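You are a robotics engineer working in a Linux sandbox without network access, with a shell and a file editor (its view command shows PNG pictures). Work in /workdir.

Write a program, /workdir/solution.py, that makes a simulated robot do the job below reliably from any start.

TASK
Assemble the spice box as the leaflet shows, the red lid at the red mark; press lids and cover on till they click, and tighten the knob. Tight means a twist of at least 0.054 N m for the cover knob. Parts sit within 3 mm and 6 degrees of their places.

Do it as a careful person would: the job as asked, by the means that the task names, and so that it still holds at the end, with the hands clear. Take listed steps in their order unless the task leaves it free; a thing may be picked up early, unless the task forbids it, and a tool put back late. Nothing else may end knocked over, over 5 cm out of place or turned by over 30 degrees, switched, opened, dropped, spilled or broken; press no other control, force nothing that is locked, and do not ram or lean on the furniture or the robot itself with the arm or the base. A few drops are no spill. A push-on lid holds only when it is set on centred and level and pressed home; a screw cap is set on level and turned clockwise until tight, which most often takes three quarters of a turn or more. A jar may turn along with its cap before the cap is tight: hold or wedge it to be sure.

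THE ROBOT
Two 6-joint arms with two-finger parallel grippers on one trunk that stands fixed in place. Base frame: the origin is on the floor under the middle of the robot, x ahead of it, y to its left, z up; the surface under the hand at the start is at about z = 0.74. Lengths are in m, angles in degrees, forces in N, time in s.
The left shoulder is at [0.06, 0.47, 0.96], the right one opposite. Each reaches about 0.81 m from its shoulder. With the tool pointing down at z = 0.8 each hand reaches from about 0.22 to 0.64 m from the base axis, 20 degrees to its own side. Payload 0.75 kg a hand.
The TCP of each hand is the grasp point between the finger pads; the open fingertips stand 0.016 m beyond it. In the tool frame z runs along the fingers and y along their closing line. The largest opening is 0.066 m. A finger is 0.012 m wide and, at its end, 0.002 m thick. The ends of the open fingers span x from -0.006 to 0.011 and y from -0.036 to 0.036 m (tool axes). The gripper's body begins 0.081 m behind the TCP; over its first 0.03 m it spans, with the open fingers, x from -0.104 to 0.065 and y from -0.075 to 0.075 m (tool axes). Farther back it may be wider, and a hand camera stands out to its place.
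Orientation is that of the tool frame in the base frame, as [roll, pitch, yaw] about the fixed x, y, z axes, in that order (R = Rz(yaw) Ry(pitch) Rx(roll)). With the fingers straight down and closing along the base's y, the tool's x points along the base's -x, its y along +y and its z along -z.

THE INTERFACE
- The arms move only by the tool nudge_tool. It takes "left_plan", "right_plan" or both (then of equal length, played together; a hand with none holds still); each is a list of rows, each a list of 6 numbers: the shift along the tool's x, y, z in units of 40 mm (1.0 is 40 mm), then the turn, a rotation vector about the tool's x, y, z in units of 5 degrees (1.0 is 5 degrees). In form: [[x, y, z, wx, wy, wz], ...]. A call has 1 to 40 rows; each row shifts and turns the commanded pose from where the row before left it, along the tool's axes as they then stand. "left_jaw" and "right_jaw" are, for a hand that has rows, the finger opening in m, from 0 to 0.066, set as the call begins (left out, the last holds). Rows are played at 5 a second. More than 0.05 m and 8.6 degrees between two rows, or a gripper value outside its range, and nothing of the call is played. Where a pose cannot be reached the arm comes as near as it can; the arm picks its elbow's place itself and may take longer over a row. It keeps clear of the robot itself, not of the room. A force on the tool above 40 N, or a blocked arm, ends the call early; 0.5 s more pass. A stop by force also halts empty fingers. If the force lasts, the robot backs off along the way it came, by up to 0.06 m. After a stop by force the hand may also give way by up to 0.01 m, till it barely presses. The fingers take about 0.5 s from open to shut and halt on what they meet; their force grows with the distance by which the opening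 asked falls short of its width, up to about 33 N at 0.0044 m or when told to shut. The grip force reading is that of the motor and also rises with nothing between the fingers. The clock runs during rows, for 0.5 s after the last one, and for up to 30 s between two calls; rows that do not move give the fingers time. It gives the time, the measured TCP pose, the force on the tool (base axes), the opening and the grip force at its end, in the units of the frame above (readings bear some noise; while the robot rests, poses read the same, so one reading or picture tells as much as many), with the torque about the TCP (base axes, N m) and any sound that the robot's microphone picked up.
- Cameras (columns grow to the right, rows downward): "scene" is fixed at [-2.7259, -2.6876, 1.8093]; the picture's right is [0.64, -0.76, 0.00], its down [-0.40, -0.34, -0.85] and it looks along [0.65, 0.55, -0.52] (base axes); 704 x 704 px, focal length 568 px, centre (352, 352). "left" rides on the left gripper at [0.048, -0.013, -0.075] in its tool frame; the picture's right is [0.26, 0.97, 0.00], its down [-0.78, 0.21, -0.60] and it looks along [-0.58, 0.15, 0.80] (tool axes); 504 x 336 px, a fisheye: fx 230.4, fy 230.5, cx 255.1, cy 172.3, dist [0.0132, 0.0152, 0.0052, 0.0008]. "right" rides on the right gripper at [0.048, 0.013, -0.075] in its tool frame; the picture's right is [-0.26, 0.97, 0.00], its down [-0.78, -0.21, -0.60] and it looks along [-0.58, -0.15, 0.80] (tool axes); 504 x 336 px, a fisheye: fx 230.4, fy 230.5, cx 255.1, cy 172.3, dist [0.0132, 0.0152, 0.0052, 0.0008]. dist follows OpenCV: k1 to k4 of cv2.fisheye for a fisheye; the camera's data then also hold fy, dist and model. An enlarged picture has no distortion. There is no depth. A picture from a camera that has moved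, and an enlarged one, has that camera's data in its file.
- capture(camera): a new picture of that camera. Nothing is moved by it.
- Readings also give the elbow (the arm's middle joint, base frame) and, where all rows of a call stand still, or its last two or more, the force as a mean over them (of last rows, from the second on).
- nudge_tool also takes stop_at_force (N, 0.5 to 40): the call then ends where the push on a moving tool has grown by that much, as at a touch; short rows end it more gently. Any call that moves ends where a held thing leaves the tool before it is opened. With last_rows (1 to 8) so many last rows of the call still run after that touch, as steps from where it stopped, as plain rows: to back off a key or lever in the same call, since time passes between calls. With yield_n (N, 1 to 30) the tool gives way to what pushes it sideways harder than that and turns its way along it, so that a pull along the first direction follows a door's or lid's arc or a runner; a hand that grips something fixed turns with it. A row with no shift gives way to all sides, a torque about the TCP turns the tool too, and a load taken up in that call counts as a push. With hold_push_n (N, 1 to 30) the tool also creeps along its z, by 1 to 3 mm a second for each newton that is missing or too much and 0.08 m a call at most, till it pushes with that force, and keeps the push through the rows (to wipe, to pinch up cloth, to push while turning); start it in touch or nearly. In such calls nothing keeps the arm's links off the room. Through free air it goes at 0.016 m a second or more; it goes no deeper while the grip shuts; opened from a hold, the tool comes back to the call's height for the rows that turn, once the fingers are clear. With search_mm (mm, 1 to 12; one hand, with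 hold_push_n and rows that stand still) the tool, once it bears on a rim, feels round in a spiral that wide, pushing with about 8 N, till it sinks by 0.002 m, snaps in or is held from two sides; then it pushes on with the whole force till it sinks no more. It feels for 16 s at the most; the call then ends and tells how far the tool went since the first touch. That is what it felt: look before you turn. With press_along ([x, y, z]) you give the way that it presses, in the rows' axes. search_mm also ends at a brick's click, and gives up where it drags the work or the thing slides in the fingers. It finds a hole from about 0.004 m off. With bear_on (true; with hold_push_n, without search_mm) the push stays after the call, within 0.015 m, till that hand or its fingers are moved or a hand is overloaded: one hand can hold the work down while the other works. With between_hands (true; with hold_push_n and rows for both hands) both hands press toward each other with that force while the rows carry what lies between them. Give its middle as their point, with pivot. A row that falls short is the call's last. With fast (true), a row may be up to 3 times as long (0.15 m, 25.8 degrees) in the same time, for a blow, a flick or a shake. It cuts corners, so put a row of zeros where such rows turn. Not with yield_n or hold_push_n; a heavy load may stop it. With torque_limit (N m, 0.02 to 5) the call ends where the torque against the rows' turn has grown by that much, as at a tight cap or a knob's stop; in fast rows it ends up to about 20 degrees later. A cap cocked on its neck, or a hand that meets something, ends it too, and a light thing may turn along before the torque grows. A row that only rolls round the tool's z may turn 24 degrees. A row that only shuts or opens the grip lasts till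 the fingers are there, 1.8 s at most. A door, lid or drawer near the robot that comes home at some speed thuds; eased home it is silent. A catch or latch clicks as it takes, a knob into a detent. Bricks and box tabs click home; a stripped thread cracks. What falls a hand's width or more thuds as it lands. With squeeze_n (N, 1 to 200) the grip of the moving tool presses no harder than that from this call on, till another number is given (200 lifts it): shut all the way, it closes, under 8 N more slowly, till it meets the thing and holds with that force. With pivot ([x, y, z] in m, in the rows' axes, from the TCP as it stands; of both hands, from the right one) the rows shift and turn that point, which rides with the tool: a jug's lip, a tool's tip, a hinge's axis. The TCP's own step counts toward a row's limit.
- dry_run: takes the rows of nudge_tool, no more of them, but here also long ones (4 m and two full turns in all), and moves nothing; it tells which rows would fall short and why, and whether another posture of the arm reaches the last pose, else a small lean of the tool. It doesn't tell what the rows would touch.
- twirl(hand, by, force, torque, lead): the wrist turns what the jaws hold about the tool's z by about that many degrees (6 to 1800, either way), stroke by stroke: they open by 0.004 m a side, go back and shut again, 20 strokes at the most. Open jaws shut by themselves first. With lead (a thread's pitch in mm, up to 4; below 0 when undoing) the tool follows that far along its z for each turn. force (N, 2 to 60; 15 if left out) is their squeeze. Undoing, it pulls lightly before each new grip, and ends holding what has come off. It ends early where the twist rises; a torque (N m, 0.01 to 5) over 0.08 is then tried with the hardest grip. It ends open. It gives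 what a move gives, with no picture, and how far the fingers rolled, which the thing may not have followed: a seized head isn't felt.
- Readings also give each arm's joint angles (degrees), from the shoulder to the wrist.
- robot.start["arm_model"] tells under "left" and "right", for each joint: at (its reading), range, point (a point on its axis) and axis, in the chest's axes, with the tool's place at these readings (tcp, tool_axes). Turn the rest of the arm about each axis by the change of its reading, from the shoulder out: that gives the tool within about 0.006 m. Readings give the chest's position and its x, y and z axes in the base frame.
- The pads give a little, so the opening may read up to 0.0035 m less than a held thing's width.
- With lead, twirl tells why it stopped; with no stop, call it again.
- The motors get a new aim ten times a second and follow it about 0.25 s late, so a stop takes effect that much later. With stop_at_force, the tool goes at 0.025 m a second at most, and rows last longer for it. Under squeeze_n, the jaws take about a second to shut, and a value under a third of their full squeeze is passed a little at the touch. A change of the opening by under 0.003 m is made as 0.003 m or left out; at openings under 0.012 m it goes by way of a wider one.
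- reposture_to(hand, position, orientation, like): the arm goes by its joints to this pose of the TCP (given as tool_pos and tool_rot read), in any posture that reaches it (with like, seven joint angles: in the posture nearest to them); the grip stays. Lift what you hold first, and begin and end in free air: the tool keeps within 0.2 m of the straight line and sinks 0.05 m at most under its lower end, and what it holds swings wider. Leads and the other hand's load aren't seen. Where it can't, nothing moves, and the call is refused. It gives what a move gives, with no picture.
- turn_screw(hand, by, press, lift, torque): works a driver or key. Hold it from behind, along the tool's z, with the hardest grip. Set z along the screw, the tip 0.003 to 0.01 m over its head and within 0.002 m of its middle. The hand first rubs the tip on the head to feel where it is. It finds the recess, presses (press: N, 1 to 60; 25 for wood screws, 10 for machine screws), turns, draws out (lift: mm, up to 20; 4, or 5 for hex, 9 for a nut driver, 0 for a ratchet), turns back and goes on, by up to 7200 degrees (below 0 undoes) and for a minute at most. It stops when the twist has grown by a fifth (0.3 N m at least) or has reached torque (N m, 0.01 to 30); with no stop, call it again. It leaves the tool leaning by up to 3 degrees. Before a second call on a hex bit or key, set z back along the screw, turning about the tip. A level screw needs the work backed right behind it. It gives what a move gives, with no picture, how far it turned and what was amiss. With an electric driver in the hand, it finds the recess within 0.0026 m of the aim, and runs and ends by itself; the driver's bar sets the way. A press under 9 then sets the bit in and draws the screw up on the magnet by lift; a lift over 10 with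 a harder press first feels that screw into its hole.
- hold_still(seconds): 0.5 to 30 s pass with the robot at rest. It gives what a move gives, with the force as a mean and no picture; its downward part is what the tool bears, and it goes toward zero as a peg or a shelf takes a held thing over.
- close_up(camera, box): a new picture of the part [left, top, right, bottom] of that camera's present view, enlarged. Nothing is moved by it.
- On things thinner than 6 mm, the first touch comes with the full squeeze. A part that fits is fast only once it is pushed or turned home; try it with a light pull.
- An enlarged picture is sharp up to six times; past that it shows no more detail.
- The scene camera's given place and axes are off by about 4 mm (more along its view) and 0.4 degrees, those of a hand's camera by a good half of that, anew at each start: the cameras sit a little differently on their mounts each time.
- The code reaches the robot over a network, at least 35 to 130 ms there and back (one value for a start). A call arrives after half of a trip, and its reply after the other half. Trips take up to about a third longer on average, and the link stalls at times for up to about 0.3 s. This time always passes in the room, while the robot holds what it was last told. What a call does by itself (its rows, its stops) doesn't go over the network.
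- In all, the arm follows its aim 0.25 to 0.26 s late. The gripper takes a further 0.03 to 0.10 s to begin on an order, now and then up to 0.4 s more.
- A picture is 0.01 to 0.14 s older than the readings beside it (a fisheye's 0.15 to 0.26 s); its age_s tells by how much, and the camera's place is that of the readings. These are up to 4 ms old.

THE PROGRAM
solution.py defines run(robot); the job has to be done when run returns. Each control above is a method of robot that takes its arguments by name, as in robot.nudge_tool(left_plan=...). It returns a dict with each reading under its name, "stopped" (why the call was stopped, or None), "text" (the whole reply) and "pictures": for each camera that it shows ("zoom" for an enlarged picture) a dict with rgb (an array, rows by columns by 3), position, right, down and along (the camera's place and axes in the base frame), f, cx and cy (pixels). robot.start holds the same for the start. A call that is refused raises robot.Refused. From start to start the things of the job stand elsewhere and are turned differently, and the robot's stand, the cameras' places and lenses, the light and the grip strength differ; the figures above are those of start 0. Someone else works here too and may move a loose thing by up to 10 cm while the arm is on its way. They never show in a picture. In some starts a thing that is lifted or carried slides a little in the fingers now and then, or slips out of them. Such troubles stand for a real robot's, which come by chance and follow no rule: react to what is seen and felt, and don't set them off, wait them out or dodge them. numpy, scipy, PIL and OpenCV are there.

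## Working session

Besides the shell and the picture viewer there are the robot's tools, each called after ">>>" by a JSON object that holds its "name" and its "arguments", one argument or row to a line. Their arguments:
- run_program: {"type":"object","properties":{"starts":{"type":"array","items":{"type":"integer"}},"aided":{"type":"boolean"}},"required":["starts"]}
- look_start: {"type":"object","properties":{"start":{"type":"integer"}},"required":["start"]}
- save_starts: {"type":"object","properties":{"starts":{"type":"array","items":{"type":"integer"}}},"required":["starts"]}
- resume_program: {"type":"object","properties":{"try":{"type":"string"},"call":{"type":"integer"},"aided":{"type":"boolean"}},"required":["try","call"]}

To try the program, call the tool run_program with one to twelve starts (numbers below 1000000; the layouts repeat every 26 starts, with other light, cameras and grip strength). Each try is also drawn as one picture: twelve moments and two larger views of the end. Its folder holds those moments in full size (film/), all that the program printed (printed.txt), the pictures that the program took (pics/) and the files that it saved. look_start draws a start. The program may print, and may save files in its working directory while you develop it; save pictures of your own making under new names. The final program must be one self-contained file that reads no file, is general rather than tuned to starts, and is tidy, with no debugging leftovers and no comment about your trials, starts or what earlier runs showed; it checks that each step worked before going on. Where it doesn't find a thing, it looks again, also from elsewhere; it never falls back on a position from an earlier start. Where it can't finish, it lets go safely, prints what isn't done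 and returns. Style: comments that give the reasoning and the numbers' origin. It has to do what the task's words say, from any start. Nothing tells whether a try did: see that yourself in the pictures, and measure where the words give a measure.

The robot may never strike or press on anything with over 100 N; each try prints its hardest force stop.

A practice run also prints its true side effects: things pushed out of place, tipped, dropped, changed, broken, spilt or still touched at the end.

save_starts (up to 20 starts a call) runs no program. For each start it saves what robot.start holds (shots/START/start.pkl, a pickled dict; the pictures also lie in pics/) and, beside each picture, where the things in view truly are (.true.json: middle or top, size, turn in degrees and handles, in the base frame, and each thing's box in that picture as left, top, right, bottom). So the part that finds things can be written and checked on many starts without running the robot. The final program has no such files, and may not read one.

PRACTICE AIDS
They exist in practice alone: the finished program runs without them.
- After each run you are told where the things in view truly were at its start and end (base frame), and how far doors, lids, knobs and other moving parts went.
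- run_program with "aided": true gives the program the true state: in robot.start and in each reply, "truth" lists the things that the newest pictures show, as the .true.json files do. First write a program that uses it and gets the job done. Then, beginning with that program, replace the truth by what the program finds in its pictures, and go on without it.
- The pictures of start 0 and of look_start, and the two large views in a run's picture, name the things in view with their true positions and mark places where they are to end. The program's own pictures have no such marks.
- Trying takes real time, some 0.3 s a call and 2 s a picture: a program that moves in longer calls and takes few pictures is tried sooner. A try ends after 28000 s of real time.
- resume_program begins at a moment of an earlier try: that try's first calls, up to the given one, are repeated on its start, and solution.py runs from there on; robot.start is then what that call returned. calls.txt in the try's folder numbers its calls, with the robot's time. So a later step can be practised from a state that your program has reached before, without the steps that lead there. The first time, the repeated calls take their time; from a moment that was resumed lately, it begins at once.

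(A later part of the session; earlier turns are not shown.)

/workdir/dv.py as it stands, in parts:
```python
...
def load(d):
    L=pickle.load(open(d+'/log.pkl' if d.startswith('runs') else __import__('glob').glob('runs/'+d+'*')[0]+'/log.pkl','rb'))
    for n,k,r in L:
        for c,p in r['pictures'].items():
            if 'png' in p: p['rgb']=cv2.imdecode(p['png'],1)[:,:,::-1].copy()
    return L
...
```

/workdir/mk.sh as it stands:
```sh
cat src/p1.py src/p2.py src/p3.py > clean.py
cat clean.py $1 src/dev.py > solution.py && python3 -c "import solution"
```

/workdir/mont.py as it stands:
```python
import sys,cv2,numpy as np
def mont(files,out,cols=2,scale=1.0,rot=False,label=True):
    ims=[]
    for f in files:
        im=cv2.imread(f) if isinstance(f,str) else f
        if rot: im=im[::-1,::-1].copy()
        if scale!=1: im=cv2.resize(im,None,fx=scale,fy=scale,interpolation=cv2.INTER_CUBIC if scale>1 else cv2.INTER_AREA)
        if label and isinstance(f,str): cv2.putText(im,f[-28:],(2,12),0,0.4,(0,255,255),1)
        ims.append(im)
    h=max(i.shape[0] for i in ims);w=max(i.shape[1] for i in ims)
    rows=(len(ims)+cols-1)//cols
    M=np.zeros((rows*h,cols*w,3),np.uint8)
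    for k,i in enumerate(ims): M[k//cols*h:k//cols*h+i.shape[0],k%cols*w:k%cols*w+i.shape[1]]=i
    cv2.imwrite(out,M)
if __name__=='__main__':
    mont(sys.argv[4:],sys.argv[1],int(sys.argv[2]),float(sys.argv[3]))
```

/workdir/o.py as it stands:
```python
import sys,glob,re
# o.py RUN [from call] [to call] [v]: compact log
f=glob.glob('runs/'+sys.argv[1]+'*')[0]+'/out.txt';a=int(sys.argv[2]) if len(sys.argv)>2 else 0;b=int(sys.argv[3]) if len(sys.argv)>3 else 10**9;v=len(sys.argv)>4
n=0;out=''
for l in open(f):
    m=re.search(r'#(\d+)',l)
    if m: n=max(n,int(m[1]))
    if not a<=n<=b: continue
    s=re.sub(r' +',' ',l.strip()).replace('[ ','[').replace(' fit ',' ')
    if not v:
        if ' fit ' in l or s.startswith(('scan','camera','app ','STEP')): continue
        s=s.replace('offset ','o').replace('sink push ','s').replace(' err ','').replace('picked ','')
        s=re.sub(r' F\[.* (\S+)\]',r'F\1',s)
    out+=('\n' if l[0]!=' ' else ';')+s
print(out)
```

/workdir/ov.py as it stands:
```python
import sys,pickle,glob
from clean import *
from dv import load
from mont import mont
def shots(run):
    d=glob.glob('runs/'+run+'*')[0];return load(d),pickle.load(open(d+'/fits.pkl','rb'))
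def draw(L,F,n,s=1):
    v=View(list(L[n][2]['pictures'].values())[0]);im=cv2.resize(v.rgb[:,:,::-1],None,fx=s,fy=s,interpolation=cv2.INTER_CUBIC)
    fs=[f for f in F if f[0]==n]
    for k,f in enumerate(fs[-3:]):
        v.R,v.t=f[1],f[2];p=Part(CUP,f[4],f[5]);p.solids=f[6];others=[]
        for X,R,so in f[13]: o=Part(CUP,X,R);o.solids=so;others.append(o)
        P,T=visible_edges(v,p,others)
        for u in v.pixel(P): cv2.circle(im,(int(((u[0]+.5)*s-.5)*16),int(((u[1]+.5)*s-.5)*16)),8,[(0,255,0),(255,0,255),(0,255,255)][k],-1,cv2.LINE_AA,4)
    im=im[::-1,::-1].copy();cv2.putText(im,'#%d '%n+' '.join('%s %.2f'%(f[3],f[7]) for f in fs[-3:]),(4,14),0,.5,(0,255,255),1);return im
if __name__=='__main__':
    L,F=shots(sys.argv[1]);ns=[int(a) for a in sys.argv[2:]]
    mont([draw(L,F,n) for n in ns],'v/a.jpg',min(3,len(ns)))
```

>>> {"name": "resume_program", "arguments": {
  "try": "031_start3",
  "call": 458,
  "aided": true
}}

```text
start 3: the program ran to its end; ended at 874 s after 87 calls; force stops 0; side effects: none; picture: runs/032_start3/film.png
truly, at the start (base frame, m): spice tin middle [0.458, -0.044, 0.756], turned -92.0 degrees; spice cup middle [0.326, 0.338, 0.762], turned -81.0 degrees; spice cup middle [0.436, 0.154, 0.762], turned 53.0 degrees; spice cup middle [0.58, 0.285, 0.762], turned 97.0 degrees; spice cup middle [0.528, 0.128, 0.762], turned 53.0 degrees; spice cup middle [0.579, 0.215, 0.762], turned 93.0 degrees; spice cup middle [0.455, 0.288, 0.762], turned 125.0 degrees; spice cup middle [0.342, 0.178, 0.762], turned -41.0 degrees; red cup lid middle [0.631, -0.129, 0.751], turned -162.0 degrees; yellow cup lid middle [0.617, 0.112, 0.751], turned -84.0 degrees; green cup lid middle [0.689, -0.335, 0.751], turned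 -132.0 degrees; black cup lid middle [0.609, -0.039, 0.751], turned -99.0 degrees; white cup lid middle [0.655, 0.252, 0.751], turned -21.0 degrees; blue cup lid middle [0.623, 0.032, 0.751], turned -90.0 degrees; orange cup lid middle [0.591, -0.263, 0.751], turned -113.0 degrees; clear cover middle [0.409, -0.304, 0.777], turned -100.0 degrees
truly, at the end (base frame, m): spice tin middle [0.441, -0.059, 0.756], turned -95.0 degrees; spice cup middle [0.414, -0.001, 0.766], turned -118.0 degrees; spice cup middle [0.504, -0.065, 0.766], turned 80.0 degrees; spice cup middle [0.404, -0.112, 0.766], turned 71.0 degrees; spice cup middle [0.441, -0.058, 0.766], turned 32.0 degrees; spice cup middle [0.477, -0.006, 0.766], turned 49.0 degrees; spice cup middle [0.377, -0.053, 0.766], turned 89.0 degrees; spice cup middle [0.468, -0.117, 0.766], turned -49.0 degrees; red cup lid middle [0.377, -0.053, 0.794], turned -144.0 degrees; yellow cup lid middle [0.404, -0.112, 0.794], turned -112.0 degrees; green cup lid middle [0.468, -0.117, 0.794], turned -107.0 degrees; black cup lid middle [0.504, -0.065, 0.794], turned -128.0 degrees; white cup lid middle [0.477, -0.006, 0.794], turned -55.0 degrees; blue cup lid middle [0.414, -0.001, 0.794], turned -127.0 degrees; orange cup lid middle [0.441, -0.058, 0.794], turned -90.0 degrees; clear cover middle [0.441, -0.059, 0.798], turned -82.0 degrees
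The spice box is assembled.
calls 545 cpu 5
```

```bash
cd /workdir && python3 o.py 032_start3 | cut -c1-1300
```

```text
PLAN #458 cover [414 -308] right c0.0 15/0;s0[-1.3 0.9 -0.7]F1.2;w25.1 held [17.8 -0.1 69.7];o[-1.7 3.0 40.7];o[0.9 -0.1 0.5];s8[-0.2 0.4 -0.6]F9.4;s18[-0.1 0.4 -0.5]F16.1;s28[0.0 0.3 -0.6]F21.0;#474 heard: snap;s38[0.4 0.0 -1.5]F29.4;s0[0.2 0.5 -0.9]F3.7
PLAN #479 knob [608 -338] right c0.0 10/0;s0[-1.3 1.1 0.1]F1.8;w28.1 held [5.0 -0.1 30.1];o[-1.0 2.4 29.5];o[0.7 0.5 4.8];s0[-0.1 -0.3 0.6]F7.5;o[-0.1 -0.2 0.7];s0[0.0 -0.2 0.7]F7.3;knob height 70.2;knob height 71.0;stroke h6.2 False J6 160 w28.1 M0.06 d[-0.6 -0.5 -2.3];stroke h5.3 False J6 160 w28.5 M0.01 d[-0.2 0.5 -1.6];stroke h4.4 False J6 161 w28.1 M0.06 d[-0.2 1.1 -2.0];stroke h3.5 False J6 161 w28.1 M0.05 d[-0.9 -0.5 -3.6];stroke h2.6 False J6 161 w28.1 M0.06 d[0.1 1.5 -0.3];stroke h1.7 False J6 160 w28.5 M0.08 d[-0.7 -0.1 -1.9];#535 stopped in row 26 (right hand): the torque grew by the amount asked;stroke h0.9 True J6 84 w28.5 M-0.16 d[-1.3 -0.8 -4.1];#540 stopped in row 3 (right hand): the torque grew by the amount asked;stroke h0.9 True J6 -158 w28.1 M-0.14 d[-1.1 -0.6 0.8];knob height 64.2
The spice box is assembled.
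calls 545 cpu 5
```

>>> {"name": "run_program", "arguments": {
  "starts": [999999],
  "aided": true
}}

```text
start 999999: the program ran to its end; ended at 276 s after 128 calls; force stops 0; side effects: none; picture: runs/033_start999999/film.png
truly, at the start (base frame, m): spice tin middle [0.375, 0.047, 0.756], turned -87.0 degrees; spice cup middle [0.254, 0.215, 0.762], turned -39.0 degrees; spice cup middle [0.25, 0.354, 0.762], turned 29.0 degrees; spice cup middle [0.613, 0.425, 0.762], turned -158.0 degrees; spice cup middle [0.377, 0.275, 0.762], turned -104.0 degrees; spice cup middle [0.24, 0.458, 0.762], turned 169.0 degrees; spice cup middle [0.403, 0.414, 0.762], turned -130.0 degrees; spice cup middle [0.49, 0.226, 0.762], turned 155.0 degrees; red cup lid middle [0.597, -0.014, 0.751], turned -82.0 degrees; yellow cup lid middle [0.509, 0.319, 0.751], turned -53.0 degrees; green cup lid middle [0.537, -0.198, 0.751], turned 96.0 degrees; black cup lid middle [0.559, 0.061, 0.751], turned -85.0 degrees; white cup lid middle [0.68, 0.297, 0.751], turned -84.0 degrees; blue cup lid middle [0.595, 0.167, 0.751], turned -105.0 degrees; orange cup lid middle [0.593, -0.092, 0.751], turned -72.0 degrees; clear cover middle [0.38, -0.185, 0.777], turned -90.0 degrees
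truly, at the end (base frame, m): spice tin middle [0.375, 0.047, 0.756], turned -87.0 degrees; spice cup middle [0.254, 0.215, 0.762], turned -39.0 degrees; spice cup middle [0.25, 0.354, 0.762], turned 29.0 degrees; spice cup middle [0.613, 0.425, 0.762], turned -158.0 degrees; spice cup middle [0.377, 0.275, 0.762], turned -104.0 degrees; spice cup middle [0.24, 0.458, 0.762], turned 169.0 degrees; spice cup middle [0.403, 0.414, 0.762], turned -130.0 degrees; spice cup middle [0.49, 0.226, 0.762], turned 155.0 degrees; red cup lid middle [0.597, -0.014, 0.751], turned -82.0 degrees; yellow cup lid middle [0.509, 0.319, 0.751], turned -53.0 degrees; green cup lid middle [0.537, -0.198, 0.751], turned 96.0 degrees; black cup lid middle [0.559, 0.061, 0.751], turned -85.0 degrees; white cup lid middle [0.68, 0.297, 0.751], turned -84.0 degrees; blue cup lid middle [0.595, 0.167, 0.751], turned -105.0 degrees; orange cup lid middle [0.593, -0.092, 0.751], turned -72.0 degrees; clear cover middle [0.38, -0.185, 0.777], turned -90.0 degrees
the cover: the cover is not to be seen where it was
the cover: the right arm was stopped: out of reach
the cover: the left arm was stopped: out of reach
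the cover: the tin was not found
the cover: the tin was not found
Not done: the cover, the knob, tightening the knob.
calls 586 cpu 44
```

```bash
cd /workdir && sh mk.sh && tail -3 solution.py | cut -c1-80 && grep -c "031_start3" solution.py
```

```text
        _sys.stdout.close(); _sys.stdout = out
        _pk.dump(_S['log'], open('log.pkl', 'wb')); _pk.dump(_FITS, open('fits.p
        print(''.join(l for l in open('out.txt') if l[0].islower() or l.startswi
0
```

>>> {"name": "run_program", "arguments": {
  "starts": [2,4,6,7],
  "aided": true
}}

```text
start 2: the program ran to its end; ended at 885 s after 530 calls; force stops 0; side effects: none; picture: runs/034_start2/film.png
truly, at the start (base frame, m): spice tin middle [0.445, -0.04, 0.756], turned -90.0 degrees; spice cup middle [0.432, 0.329, 0.762], turned 156.0 degrees; spice cup middle [0.35, 0.128, 0.762], turned 11.0 degrees; spice cup middle [0.66, 0.326, 0.762], turned -51.0 degrees; spice cup middle [0.447, 0.141, 0.762], turned -9.0 degrees; spice cup middle [0.525, 0.148, 0.762], turned -95.0 degrees; spice cup middle [0.345, 0.333, 0.762], turned -66.0 degrees; spice cup middle [0.467, 0.247, 0.762], turned -129.0 degrees; red cup lid middle [0.625, -0.123, 0.751], turned -88.0 degrees; yellow cup lid middle [0.644, 0.112, 0.751], turned -12.0 degrees; green cup lid middle [0.559, -0.346, 0.751], turned 171.0 degrees; black cup lid middle [0.641, -0.044, 0.751], turned 46.0 degrees; white cup lid middle [0.553, 0.245, 0.751], turned -80.0 degrees; blue cup lid middle [0.639, 0.04, 0.751], turned -89.0 degrees; orange cup lid middle [0.553, -0.189, 0.751], turned -81.0 degrees; clear cover middle [0.398, -0.32, 0.777], turned -89.0 degrees
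truly, at the end (base frame, m): spice tin middle [0.437, -0.05, 0.756], turned -99.0 degrees; spice cup middle [0.373, -0.041, 0.766], turned 120.0 degrees; spice cup middle [0.459, -0.11, 0.766], turned 0.0 degrees; spice cup middle [0.477, -0.001, 0.766], turned -114.0 degrees; spice cup middle [0.436, -0.05, 0.766], turned -32.0 degrees; spice cup middle [0.5, -0.061, 0.766], turned -87.0 degrees; spice cup middle [0.413, 0.009, 0.766], turned -110.0 degrees; spice cup middle [0.397, -0.101, 0.766], turned -136.0 degrees; red cup lid middle [0.373, -0.041, 0.794], turned -75.0 degrees; yellow cup lid middle [0.397, -0.101, 0.794], turned -50.0 degrees; green cup lid middle [0.459, -0.11, 0.794], turned -170.0 degrees; black cup lid middle [0.5, -0.061, 0.794], turned 25.0 degrees; white cup lid middle [0.477, -0.001, 0.794], turned -112.0 degrees; blue cup lid middle [0.413, 0.009, 0.794], turned -134.0 degrees; orange cup lid middle [0.436, -0.05, 0.794], turned -71.0 degrees; clear cover middle [0.437, -0.05, 0.798], turned -73.0 degrees
making the lids ready: the lid is not to be seen where it was
The spice box is assembled.
calls 530 cpu 63

start 4: the program ran to its end; ended at 852 s after 483 calls; force stops 0; side effects: none; picture: runs/034_start4/film.png
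truly, at the start (base frame, m): spice tin middle [0.411, 0.069, 0.756], turned -95.0 degrees; spice cup middle [0.452, 0.314, 0.762], turned 73.0 degrees; spice cup middle [0.312, 0.258, 0.762], turned -85.0 degrees; spice cup middle [0.308, 0.34, 0.762], turned -68.0 degrees; spice cup middle [0.501, 0.233, 0.762], turned 128.0 degrees; spice cup middle [0.613, 0.41, 0.762], turned 51.0 degrees; spice cup middle [0.411, 0.403, 0.762], turned -100.0 degrees; spice cup middle [0.527, 0.321, 0.762], turned -83.0 degrees; red cup lid middle [0.632, -0.018, 0.751], turned -63.0 degrees; yellow cup lid middle [0.611, 0.235, 0.751], turned -167.0 degrees; black cup lid middle [0.62, 0.065, 0.751], turned -79.0 degrees; white cup lid middle [0.656, 0.316, 0.751], turned 176.0 degrees; blue cup lid middle [0.649, 0.149, 0.751], turned -67.0 degrees; clear cover middle [0.405, -0.186, 0.777], turned -94.0 degrees; cover knob middle [0.699, -0.159, 0.753], turned -16.0 degrees; drum handle middle [0.445, 0.57, 0.778], turned -90.0 degrees
truly, at the end (base frame, m): spice tin middle [0.41, 0.068, 0.756], turned -98.0 degrees; spice cup middle [0.474, 0.059, 0.766], turned 59.0 degrees; spice cup middle [0.435, 0.008, 0.766], turned -98.0 degrees; spice cup middle [0.387, 0.128, 0.766], turned -108.0 degrees; spice cup middle [0.409, 0.068, 0.766], turned 105.0 degrees; spice cup middle [0.347, 0.077, 0.766], turned 2.0 degrees; spice cup middle [0.45, 0.118, 0.766], turned -163.0 degrees; spice cup middle [0.37, 0.018, 0.766], turned -74.0 degrees; red cup lid middle [0.347, 0.077, 0.794], turned -21.0 degrees; yellow cup lid middle [0.37, 0.018, 0.794], turned 159.0 degrees; green cup lid middle [0.435, 0.008, 0.794], turned -54.0 degrees; black cup lid middle [0.474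, 0.059, 0.794], turned -110.0 degrees; white cup lid middle [0.45, 0.118, 0.794], turned 147.0 degrees; blue cup lid middle [0.387, 0.128, 0.794], turned -106.0 degrees; orange cup lid middle [0.409, 0.068, 0.794], turned -77.0 degrees; clear cover middle [0.41, 0.068, 0.798], turned -58.0 degrees
The spice box is assembled.
calls 483 cpu 50

start 6: the program ran to its end; ended at 874 s after 513 calls; force stops 0; side effects: none; picture: runs/034_start6/film.png
truly, at the start (base frame, m): spice tin middle [0.395, -0.09, 0.756], turned -90.0 degrees; spice cup middle [0.337, 0.215, 0.762], turned -89.0 degrees; spice cup middle [0.424, 0.071, 0.762], turned 9.0 degrees; spice cup middle [0.331, 0.096, 0.762], turned -59.0 degrees; spice cup middle [0.453, 0.159, 0.762], turned -28.0 degrees; spice cup middle [0.689, 0.211, 0.762], turned 42.0 degrees; spice cup middle [0.362, 0.285, 0.762], turned -98.0 degrees; spice cup middle [0.557, 0.226, 0.762], turned 79.0 degrees; red cup lid middle [0.562, -0.168, 0.751], turned 54.0 degrees; yellow cup lid middle [0.502, 0.069, 0.751], turned -21.0 degrees; green cup lid middle [0.643, -0.381, 0.751], turned 27.0 degrees; black cup lid middle [0.563, -0.085, 0.751], turned -110.0 degrees; white cup lid middle [0.583, 0.094, 0.751], turned -146.0 degrees; blue cup lid middle [0.555, -0.01, 0.751], turned -90.0 degrees; orange cup lid middle [0.548, -0.255, 0.751], turned 9.0 degrees; clear cover middle [0.38, -0.335, 0.777], turned -90.0 degrees
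truly, at the end (base frame, m): spice tin middle [0.392, -0.09, 0.756], turned -97.0 degrees; spice cup middle [0.43, -0.039, 0.766], turned -135.0 degrees; spice cup middle [0.416, -0.149, 0.766], turned 8.0 degrees; spice cup middle [0.392, -0.09, 0.766], turned -82.0 degrees; spice cup middle [0.455, -0.097, 0.766], turned -53.0 degrees; spice cup middle [0.367, -0.031, 0.766], turned -12.0 degrees; spice cup middle [0.327, -0.083, 0.766], turned -130.0 degrees; spice cup middle [0.353, -0.141, 0.766], turned 33.0 degrees; red cup lid middle [0.327, -0.083, 0.794], turned 69.0 degrees; yellow cup lid middle [0.353, -0.141, 0.794], turned -60.0 degrees; green cup lid middle [0.416, -0.149, 0.794], turned 52.0 degrees; black cup lid middle [0.455, -0.097, 0.794], turned -110.0 degrees; white cup lid middle [0.43, -0.039, 0.794], turned -170.0 degrees; blue cup lid middle [0.367, -0.031, 0.794], turned -105.0 degrees; orange cup lid middle [0.392, -0.09, 0.794], turned 26.0 degrees; clear cover middle [0.392, -0.09, 0.798], turned -73.0 degrees
outer cup 2: the cup is not to be seen where it was
The spice box is assembled.
calls 513 cpu 61

start 7: the program ran to its end; ended at 1401 s after 871 calls; force stops 0; side effects: none; picture: runs/034_start7/film.png
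truly, at the start (base frame, m): spice tin middle [0.388, 0.009, 0.756], turned -97.0 degrees; spice cup middle [0.312, 0.187, 0.762], turned 71.0 degrees; spice cup middle [0.41, 0.297, 0.762], turned -75.0 degrees; spice cup middle [0.495, 0.183, 0.762], turned -35.0 degrees; spice cup middle [0.393, 0.174, 0.762], turned -80.0 degrees; spice cup middle [0.309, 0.39, 0.762], turned -92.0 degrees; spice cup middle [0.68, 0.265, 0.762], turned -150.0 degrees; spice cup middle [0.433, 0.383, 0.762], turned 161.0 degrees; red cup lid middle [0.56, -0.075, 0.751], turned -81.0 degrees; yellow cup lid middle [0.585, 0.183, 0.751], turned -37.0 degrees; green cup lid middle [0.616, -0.276, 0.751], turned -177.0 degrees; black cup lid middle [0.576, 0.012, 0.751], turned 31.0 degrees; white cup lid middle [0.537, 0.33, 0.751], turned -167.0 degrees; blue cup lid middle [0.587, 0.099, 0.751], turned -97.0 degrees; orange cup lid middle [0.56, -0.175, 0.751], turned -177.0 degrees; clear cover middle [0.401, -0.234, 0.777], turned -89.0 degrees
truly, at the end (base frame, m): spice tin middle [0.385, 0.004, 0.756], turned -100.0 degrees; spice cup middle [0.447, -0.007, 0.766], turned 76.0 degrees; spice cup middle [0.344, -0.046, 0.766], turned -107.0 degrees; spice cup middle [0.406, -0.056, 0.766], turned -98.0 degrees; spice cup middle [0.385, 0.005, 0.766], turned -96.0 degrees; spice cup middle [0.322, 0.015, 0.766], turned -145.0 degrees; spice cup middle [0.363, 0.064, 0.766], turned 163.0 degrees; spice cup middle [0.426, 0.052, 0.766], turned 94.0 degrees; red cup lid middle [0.322, 0.015, 0.794], turned -64.0 degrees; yellow cup lid middle [0.344, -0.046, 0.794], turned -72.0 degrees; green cup lid middle [0.406, -0.056, 0.794], turned -147.0 degrees; black cup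 lid middle [0.447, -0.007, 0.794], turned 22.0 degrees; white cup lid middle [0.426, 0.052, 0.794], turned 160.0 degrees; blue cup lid middle [0.363, 0.064, 0.794], turned -115.0 degrees; orange cup lid middle [0.385, 0.005, 0.794], turned -155.0 degrees; clear cover middle [0.385, 0.004, 0.798], turned -73.0 degrees
outer cup 1: the cup is not to be seen where it was
outer cup 3: the cup left the fingers
outer cup 3: the cup is not to be seen where it was
the knob: the knob is not to be seen where it was
the knob: the knob is not to be seen where it was
the knob: the knob is not to be seen where it was
the knob: the knob is not to be seen where it was
The spice box is assembled.
calls 871 cpu 135
```

```bash
cd /workdir; python3 o.py 034_start7 | cut -c1-420 | grep -v "^SURVEY #"; grep -n "fit knob" runs/034_start7/out.txt | head -30 | cut -c1-100
```

```text
CAL right [-2.0 0.3 0.3 1.5 -1.0 -1.8] [0.6 1.1 0.7] left [1.8 -0.1 -0.1 -0.9 -1.3 1.9] [-0.6 -1.1 2.3] tin [389.4 12.3 740.0] 171.8
SURVEYED #99 missing []
PLAN #99 cup [396 176] left c0.7 10/0;s0[0.6 -0.8 0.5]F1.5;w47.2 held [11.0 0.3 50.1];o[-4.3 -0.0 45.0];o[1.1 -0.1 3.8];o[1.4 -1.0 5.5];o[-0.2 -0.3 3.5];s0[-0.6 0.0 1.1]F4.7;o[-0.5 -0.1 0.4];s0[-0.5 0.1 0.4]F3.7
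PLAN #121 cup [498 184] left c0.8 20/0
outer cup 1: the cup is not to be seen where it was
SURVEYED #196 missing []
PLAN #196 cup [411 207] left c1.1 20/20;s0[-1.7 1.5 -1.1]F1.6;w47.2 held [14.0 -0.0 47.9];o[-6.4 2.0 45.4];o[1.9 0.5 5.2];o[0.0 1.1 3.0];o[0.3 0.2 5.7];s0[-0.4 -0.0 1.4]F3.2;o[-0.5 0.3 0.8];s0[-0.5 0.3 0.8]F4.1
PLAN #218 cup [315 191] left c1.6 15/0;s0[-0.6 -0.6 -0.1]F1.6;w47.9 held [13.1 0.1 48.9];o[-0.5 2.5 46.0];o[0.2 -0.8 5.6];s0[-0.7 -0.9 1.0]F4.4;o[-0.9 -0.1 0.9];s0[-1.0 -0.2 0.9]F4.7
PLAN #236 cup [410 296] left c1.6 10/0;s0[0.1 -0.8 1.2]F2.8;w47.2 held [10.2 0.2 50.7];#245 stopped in row 9 (left hand): the held thing left the tool
outer cup 3: the cup left the fingers
SURVEYED #329 missing []
PLAN #329 cup [438 389] left c1.7 10/0
outer cup 3: the cup is not to be seen where it was
SURVEYED #401 missing []
PLAN #401 cup [416 228] left c1.9 15/-20;s0[-2.5 -0.4 -1.1]F1.9;w46.4 held [11.4 0.5 48.3];o[-5.4 2.8 44.6];o[0.5 -0.3 4.6];s0[-0.6 -0.7 1.8]F0.7;o[-0.7 -0.4 1.5];s0[-0.6 -0.3 1.4]F4.3
PLAN #419 cup [438 389] left c0.9 10/0;s0[-0.2 -0.2 -0.4]F1.6;w47.5 held [9.5 0.3 49.5];o[-0.6 0.2 41.8];o[0.9 0.0 3.5];s0[-0.5 -0.5 0.4]F3.7;o[-0.6 -0.7 0.4];s0[-0.5 -0.6 0.4]F4.2
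PLAN #437 cup [310 390] left c0.7 10/10;s0[1.4 -0.4 -0.3]F0.6;w47.5 held [10.5 0.2 49.1];o[-4.2 3.9 43.0];o[1.5 -0.9 7.3];o[0.3 0.7 4.5];s0[0.4 0.2 0.7]F5.2;o[0.7 -0.3 0.6];s0[0.6 -0.2 0.5]F6.0
PLAN #457 cup [679 263] left c1.4 25/0;s0[0.1 0.2 0.8]F1.1;w46.8 held [20.2 0.3 47.8];o[-1.4 4.9 46.3];o[0.0 0.8 2.8];s0[0.2 -0.1 1.3]F4.2;o[0.1 -0.4 1.2];s0[0.0 -0.3 1.2]F5.8
PLAN #477 white [543 330] left c0.3 10/0;s0[-0.7 -0.7 0.5]F0.9;w13.3 held [5.5 0.1 30.0];o[1.5 -4.9 30.1];o[-0.3 2.0 2.8];o[0.4 -1.1 5.8];o[0.9 0.9 4.8];o[-0.3 0.2 5.1];s8[-0.5 0.0 -0.0]F9.5;#497 heard: snap;s18[-0.8 0.5 -1.2]F15.4;s0[-0.4 -0.3 0.1]F7.1
PLAN #501 black [576 11] left c1.5 35/0;s0[0.2 -1.4 0.0]F1.1;w13.3 held [15.6 0.1 27.0];o[-4.5 -5.7 37.5];o[-1.1 0.8 3.6];o[-1.5 0.1 0.2];o[-0.2 -0.3 3.9];s8[-0.5 -0.3 0.1]F8.6;s18[-0.8 0.4 -2.8]F12.7;#520 heard: snap;s28[-0.4 1.0 -3.9]F18.8;s0[-0.5 0.5 -2.8]F1.9
PLAN #524 green [615 -279] right c0.3 10/0;s0[-3.9 0.2 -2.2]F1.7;w13.3 held [2.2 -0.1 28.4];o[4.1 2.4 30.0];o[1.6 -0.8 4.2];o[1.6 1.3 4.2];o[0.0 0.5 2.4];s8[-0.5 0.2 0.5]F10.1;s18[-0.5 0.1 0.2]F15.4;#544 heard: snap;s28[0.1 0.2 -0.8]F21.9;s0[-0.0 0.2 0.4]F4.7
PLAN #548 orange [561 -176] right c0.3 10/0;s0[-2.4 -1.1 -2.3]F1.1;w13.7 held [2.2 -0.0 27.1];o[0.3 5.5 31.6];o[0.4 0.0 4.6];s8[-0.6 0.5 0.4]F9.0;s18[-0.6 0.5 -0.5]F17.1;#563 heard: snap;s28[-0.7 0.3 -1.2]F25.1;s0[-0.5 0.6 0.1]F4.4
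PLAN #567 blue [586 100] left c0.7 25/0;s0[-1.7 -0.6 -1.3]F1.5;w13.3 held [9.4 0.1 28.2];o[-2.0 0.3 32.5];o[-0.9 1.5 3.1];o[1.5 -0.1 3.8];o[-0.2 0.7 3.6];s8[-0.4 0.3 0.6]F10.2;#586 heard: snap;s18[-0.0 -0.1 -0.3]F16.1;s0[-0.0 -0.7 0.8]F5.3
PLAN #590 yellow [588 182] left c0.4 15/0;s0[-1.2 -1.2 0.6]F1.3;w13.7 held [6.2 0.2 29.8];o[-4.8 -2.8 33.3];o[-1.6 0.5 3.2];o[1.0 0.9 5.7];o[-0.9 -0.5 5.1];o[-0.1 -0.7 4.9];s8[-0.5 -0.3 -0.2]F11.0;#610 heard: snap;s18[-0.5 -0.1 -1.2]F15.8;s0[-0.3 -1.0 -0.3]F6.8
PLAN #614 red [559 -76] right c0.5 20/0;s0[-1.3 0.5 -1.1]F1.2;w13.7 held [9.1 -0.1 28.2];o[3.6 5.0 32.4];o[-1.9 -1.0 3.2];o[0.3 0.0 3.8];s8[-0.5 0.6 0.5]F8.4;s18[-0.4 1.0 -0.4]F15.7;s28[-0.4 0.7 -0.7]F19.6;s38[-0.4 0.7 -2.3]F27.5;s48[-0.5 0.7 -2.4]F33.6;o[1.2 1.2 10.0];o[2.6 0.6 -0.9];o[0.3 -0.9 5.4];s8[-0.7 -0.1 -0.5]F8.6;#642 heard: snap;s18[-0.8 0.3 -1.8]F15.1;s0[-0.7 0.5 -0.7]F3.3
PLAN #646 cover [399 -233] right c0.0 10/0;s0[0.4 1.9 0.1]F3.1;w24.8 held [15.4 0.1 69.7];o[-1.7 -1.7 38.7];o[0.4 -1.8 -0.4];o[-0.4 -1.2 4.1];o[-1.4 -1.9 3.3];o[0.4 0.5 4.7];s8[-0.4 0.3 -0.9]F7.3;#666 heard: snap;s18[0.6 0.3 -2.0]F12.8;s0[0.6 0.3 -1.0]F0.7
PLAN #670 knob [692 -274] right c0.5 25/0
the knob: the knob is not to be seen where it was
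SURVEYED #702 missing []
PLAN #702 knob [692 -275] right c0.9 30/-20
the knob: the knob is not to be seen where it was
SURVEYED #735 missing []
PLAN #735 knob [692 -274] right c1.3 35/30
the knob: the knob is not to be seen where it was
SURVEYED #768 missing []
PLAN #768 knob [692 -275] right c1.6 25/0
the knob: the knob is not to be seen where it was
SURVEYED #801 missing []
PLAN #801 knob [692 -275] right c1.7 35/-40;s0[-3.8 1.6 -2.4]F2.0;w28.4 held [9.9 -0.2 30.0];o[4.8 0.2 33.7];o[3.0 0.6 4.6];o[0.7 0.5 3.7];s0[0.2 1.1 1.7]F2.1;o[0.7 0.8 1.6];s0[0.6 0.7 1.3]F0.5;knob height 69.8;knob height 70.2;stroke h5.4 False J6 -160 w28.1 M0.08 d[-0.9 0.4 -3.7];stroke h4.6 False J6 -161 w28.4 M0.07 d[0.0 0.1 -1.4];stroke h3.7 False J6 -160 w28.4 M0.07 d[-0.9 0.4 -3.6];stroke h2.8 False J6 -161 w2
The spice box is assembled.
calls 871 cpu 135
68:    #47 fit knob 0.18 d[-5.0  2.1  2.2] lean[-0.4 -0.2] 
94:    #73 fit knob 0.50 d[-2.2 -0.1 -1.0] lean[ 0.5 -0.4] 
178:    #141 fit knob 0.23 d[-5.8  2.6  3.1] lean[-1.0  0.4] 
208:    #169 fit knob 0.48 d[-1.9 -0.5 -1.1] lean[ 0.6 -0.6] 
322:    #262 fit knob 0.23 d[-5.6  3.0  4.1] lean[-1.2 -0.6] 
348:    #287 fit knob 0.49 d[-1.8 -0.8 -1.3] lean[ 0.2 -0.1] 
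407:    #350 fit knob 0.23 d[-5.8  2.7  3.7] lean[-1.4 -0.5] 
434:    #375 fit knob 0.49 d[-0.7  0.5 -1.7] lean[0.3 0.1] 
877:    #672 fit knob 0.28 d[-1.7  4.9 -3.5] lean[-0.2 -0.9] 
896:    #702 fit knob 0.49 d[-1.9 -0.7 -1.0] lean[0.3 0.3] 
899:    #704 fit knob 0.34 d[-2.0  4.7 -0.3] lean[ 0.6 -0.2] 
911:    #723 fit knob 0.18 d[-11.3  -1.2  -1.3] lean[0.5 0.2] 
920:    #735 fit knob 0.48 d[-1.2 -0.4 -1.3] lean[ 0.5 -0.3] 
923:    #737 fit knob 0.22 d[-1.2  7.2 -7.8] lean[-0.0  0.7] 
935:    #756 fit knob 0.15 d[-11.0  -1.7   0.0] lean[-0.3  0.3] 
944:    #768 fit knob 0.48 d[-0.6 -0.4 -1.4] lean[0.6 0.3] 
947:    #770 fit knob 0.23 d[-1.4  4.9 -3.4] lean[ 0.3 -0.3] 
959:    #789 fit knob 0.19 d[-11.6  -0.8  -0.5] lean[-0.2 -0.1] 
968:    #801 fit knob 0.48 d[-1.0 -0.4 -1.4] lean[0.4 0.0] 
971:    #803 fit knob 0.44 d[-2.1  4.7  1.5] lean[-0.3  0.4] 
973:    #805 fit knob 0.47 d[ 0.4  0.1 -0.2] lean[-0.4  0.0] 
975:    #809 fit knob 0.63 d[ 0.7 -0.5 -0.1] lean[0.4 0.2] 
976:    #809 fit knob 0.29 d[ 0.0 -0.0  0.0] lean[ 0.3 -0.0] 
979:    #811 fit knob 0.60 d[ 0.3  0.5 -0.3] lean[-0.7  0.2] 
980:    #811 fit knob 0.57 d[ 0.0  0.0 -0.0] lean[-0.5  0.2] 
984:    #813 fit knob 0.59 d[ 0.3  0.6 -0.4] lean[-0.3  0.0] 
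985:    #813 fit knob 0.55 d[-0.0  0.0 -0.0] lean[-0.2  0.0] 
989:    #815 fit knob 0.60 d[ 0.3  0.7 -0.5] lean[0.3 0.2] 
990:    #815 fit knob 0.56 d[-0.0 -0.0 -0.0] lean[0.4 0.3] 
994:    #817 fit knob 0.57 d[ 0.2  0.6 -0.2] lean[-0.2 -0.2] 
```

```bash
cd /workdir && python3 - <<'E'
from dv import load
L=load('runs/034_start7')
last=None
for n in list(range(240,256))+[260,329,331]:
    nm,k,d=L[n]
    c=[(o['centre'],o['tilt']) for o in d.get('truth',[]) if o['name']=='spice cup' and o['centre'][1]>.12 and abs(o['centre'][0]-.42)<.09] if nm!='nudge_tool' else ''
    print(n,nm,len(k.get('left_plan',[])),d.get('left_tool_pos'),d.get('left_gripper_width'),c)
print(L[245][2]['text'][-400:])
E
python3 o.py 034_start7 329 332 v | cut -c1-300; python3 o.py 034_start7 624 642 v | cut -c1-1900; python3 ov.py 034_start7 672 704 803 331 627 636
```

```text
240 close_up 0 None None [([0.41, 0.297, 0.762], 0), ([0.433, 0.383, 0.762], 0)]
241 nudge_tool 7 [0.4122, 0.2989, 0.791] 0.0659 
242 nudge_tool 4 [0.4121, 0.2992, 0.7906] 0.0472 
243 nudge_tool 5 [0.411, 0.2998, 0.8112] 0.0472 
244 close_up 0 None None [([0.409, 0.298, 0.783], 0), ([0.433, 0.383, 0.762], 0)]
245 nudge_tool 20 [0.4216, 0.1719, 0.8603] 0.0 
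246 nudge_tool 4 [0.4216, 0.172, 0.8603] 0.032 
247 nudge_tool 7 [0.4202, 0.1728, 0.8987] 0.032 
248 nudge_tool 8 [0.3943, 0.1098, 0.9236] 0.032 
249 capture 0 None None [([0.413, 0.226, 0.762], 0), ([0.433, 0.383, 0.762], 0)]
250 close_up 0 None None [([0.413, 0.226, 0.762], 0), ([0.433, 0.383, 0.762], 0)]
251 nudge_tool 5 [0.394, 0.1117, 0.924] 0.032 
252 capture 0 None None [([0.413, 0.226, 0.762], 0), ([0.433, 0.383, 0.762], 0)]
253 close_up 0 None None [([0.413, 0.226, 0.762], 0), ([0.433, 0.383, 0.762], 0)]
254 close_up 0 None None [([0.413, 0.226, 0.762], 0), ([0.433, 0.383, 0.762], 0)]
255 close_up 0 None None [([0.413, 0.226, 0.762], 0), ([0.433, 0.383, 0.762], 0)]
260 capture 0 None None [([0.413, 0.226, 0.762], 0), ([0.433, 0.383, 0.762], 0)]
329 close_up 0 None None [([0.413, 0.226, 0.762], 0), ([0.433, 0.383, 0.762], 0)]
331 close_up 0 None None [([0.413, 0.226, 0.762], 0), ([0.433, 0.383, 0.762], 0)]
 0.0659
right_grasp_force: 0.1
right_joint angles: [0.2, -6.6, 0.0, 117.7, -1.5, 70.0, 0.0]
right_elbow: [0.0849, -0.4701, 1.2651]
left joints allow a turn about the tool's z of: [180.0, -160.0]
chest position: [0.0001, -0.0, 0.9597]
chest axes: [[1.0, 0.0, 0.0], [0.0, 1.0, 0.0], [0.0, 0.0, 1.0]]
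stopped in row 9 (left hand): the held thing left the tool; the commanded pose is now the measured one
;#329 cup 0.55 d[0.6 -1.1 2.8] lean[-0.6 -0.0] T[2 -1 3]
SURVEYED #329 missing []
PLAN #329 cup [438 389] left c1.7 10/0;#331 cup 0.40 d[-5.0 -4.6 1.2] lean[0.7 0.6] T[0 1 1]
outer cup 3: the cup is not to be seen where it was
;#625 tin 0.48 d[-3.9 -0.7 0.5] lean[0.2 -0.5] T[-1 2 0];#625 red 0.62 d[-0.0 -0.1 -0.5] lean[-0.0 -0.8] T[0 4 1] tilt1;#625 red 0.44 d[-0.0 -0.0 -0.0] lean[-0.2 -1.1] T[1 4 2] tilt1;offset [3.6 5.0 32.4];app [-2.0 -0.5 -0.6] trim [-2 17 -14 -18 3 4] q [62 37 84 -1 40 0] way [1 1];#627 tin 0.48 d[-0.6 1.0 -0.4] lean[0.5 -0.7] T[-1 3 0];#627 red 0.57 d[0.2 0.2 0.3] lean[-0.5 -1.2] T[0 4 0];#627 red 0.55 d[0.0 -0.0 0.0] lean[0.3 -0.1] T[0 4 0];offset [-1.9 -1.0 3.2];app [0.5 -0.0 -0.2] trim [-2 14 -10 -15 0 7] q [62 37 83 -1 40 0] way [1 1];#629 tin 0.46 d[-0.1 0.5 -0.6] lean[0.4 -0.7] T[-1 3 0];#629 red 0.52 d[-0.2 -0.5 -0.1] lean[0.6 1.4] T[0 3 0];#629 red 0.53 d[-0.0 -0.0 -0.0] lean[-0.1 0.1] T[0 4 1];offset [0.3 0.0 3.8];sink push 8 err [-0.5 0.6 0.5] F[-0.5 -1.5 8.4];sink push 18 err [-0.4 1.0 -0.4] F[1.0 0.2 15.7];sink push 28 err [-0.4 0.7 -0.7] F[0.2 0.1 19.6];sink push 38 err [-0.4 0.7 -2.3] F[3.3 4.7 27.5];sink push 48 err [-0.5 0.7 -2.4] F[3.1 5.0 33.6];app [1.1 -0.7 0.6] trim [3 15 2 5 -23 1] q [62 37 83 -1 40 0] way [1 1];#636 tin 0.29 d[0.3 -1.0 -2.6] lean[-0.5 -0.5] T[3 5 -2];#636 red 0.64 d[-0.2 -0.5 2.2] lean[1.1 2.5] T[-1 3 2] tilt2;#636 red 0.30 d[0.0 0.0 0.0] lean[-0.1 0.2] T[-1 4 -1] tilt2;offset [1.2 1.2 10.0];app [-0.4 -2.2 -1.6] trim [4 18 -12 12 -19 -7] q [62 36 88 -1 34 0] way [1 1];#638 tin 0.45 d[-3.4 -2.1 2.7] lean[0.5 -0.7] T[-1 3 0];#638 red 0.57 d[-0.1 -0.1 0.0] lean[0.2 0.3] T[-1 4 1];#638 red 0.57 d[-0.0 0.0 -0.0] lean[0.0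 0.2] T[-1 4 1];offset [2.6 0.6 -0.9];app [0.2 -1.0 1.4] trim [8 27 -21 5 -17 -7] q [62 35 89 0 34 -1] way [1 1];#640 tin 0.46 d[-0.4 0.8 -0.5] lean[0.4 -0.7] T[-1 3 0];#640 red 0.62 d[0.1 0.0 0.0] lean[-0.0 -0.4] T[0 4 0] tilt1;#640 red 0.61 d[-0.0 0.0 0.0] lean[0.1 -0.2] T[0 4 0] tilt1;offset [0.3 -0.9 5.4];sink push 8 err [-0.7 -0.1 -0.5] F[1.3 0.7 8.6];#642 heard: snap;sink push 18 err [-0.8 0.3 -1.8] F[1.6 -0.8 15
```

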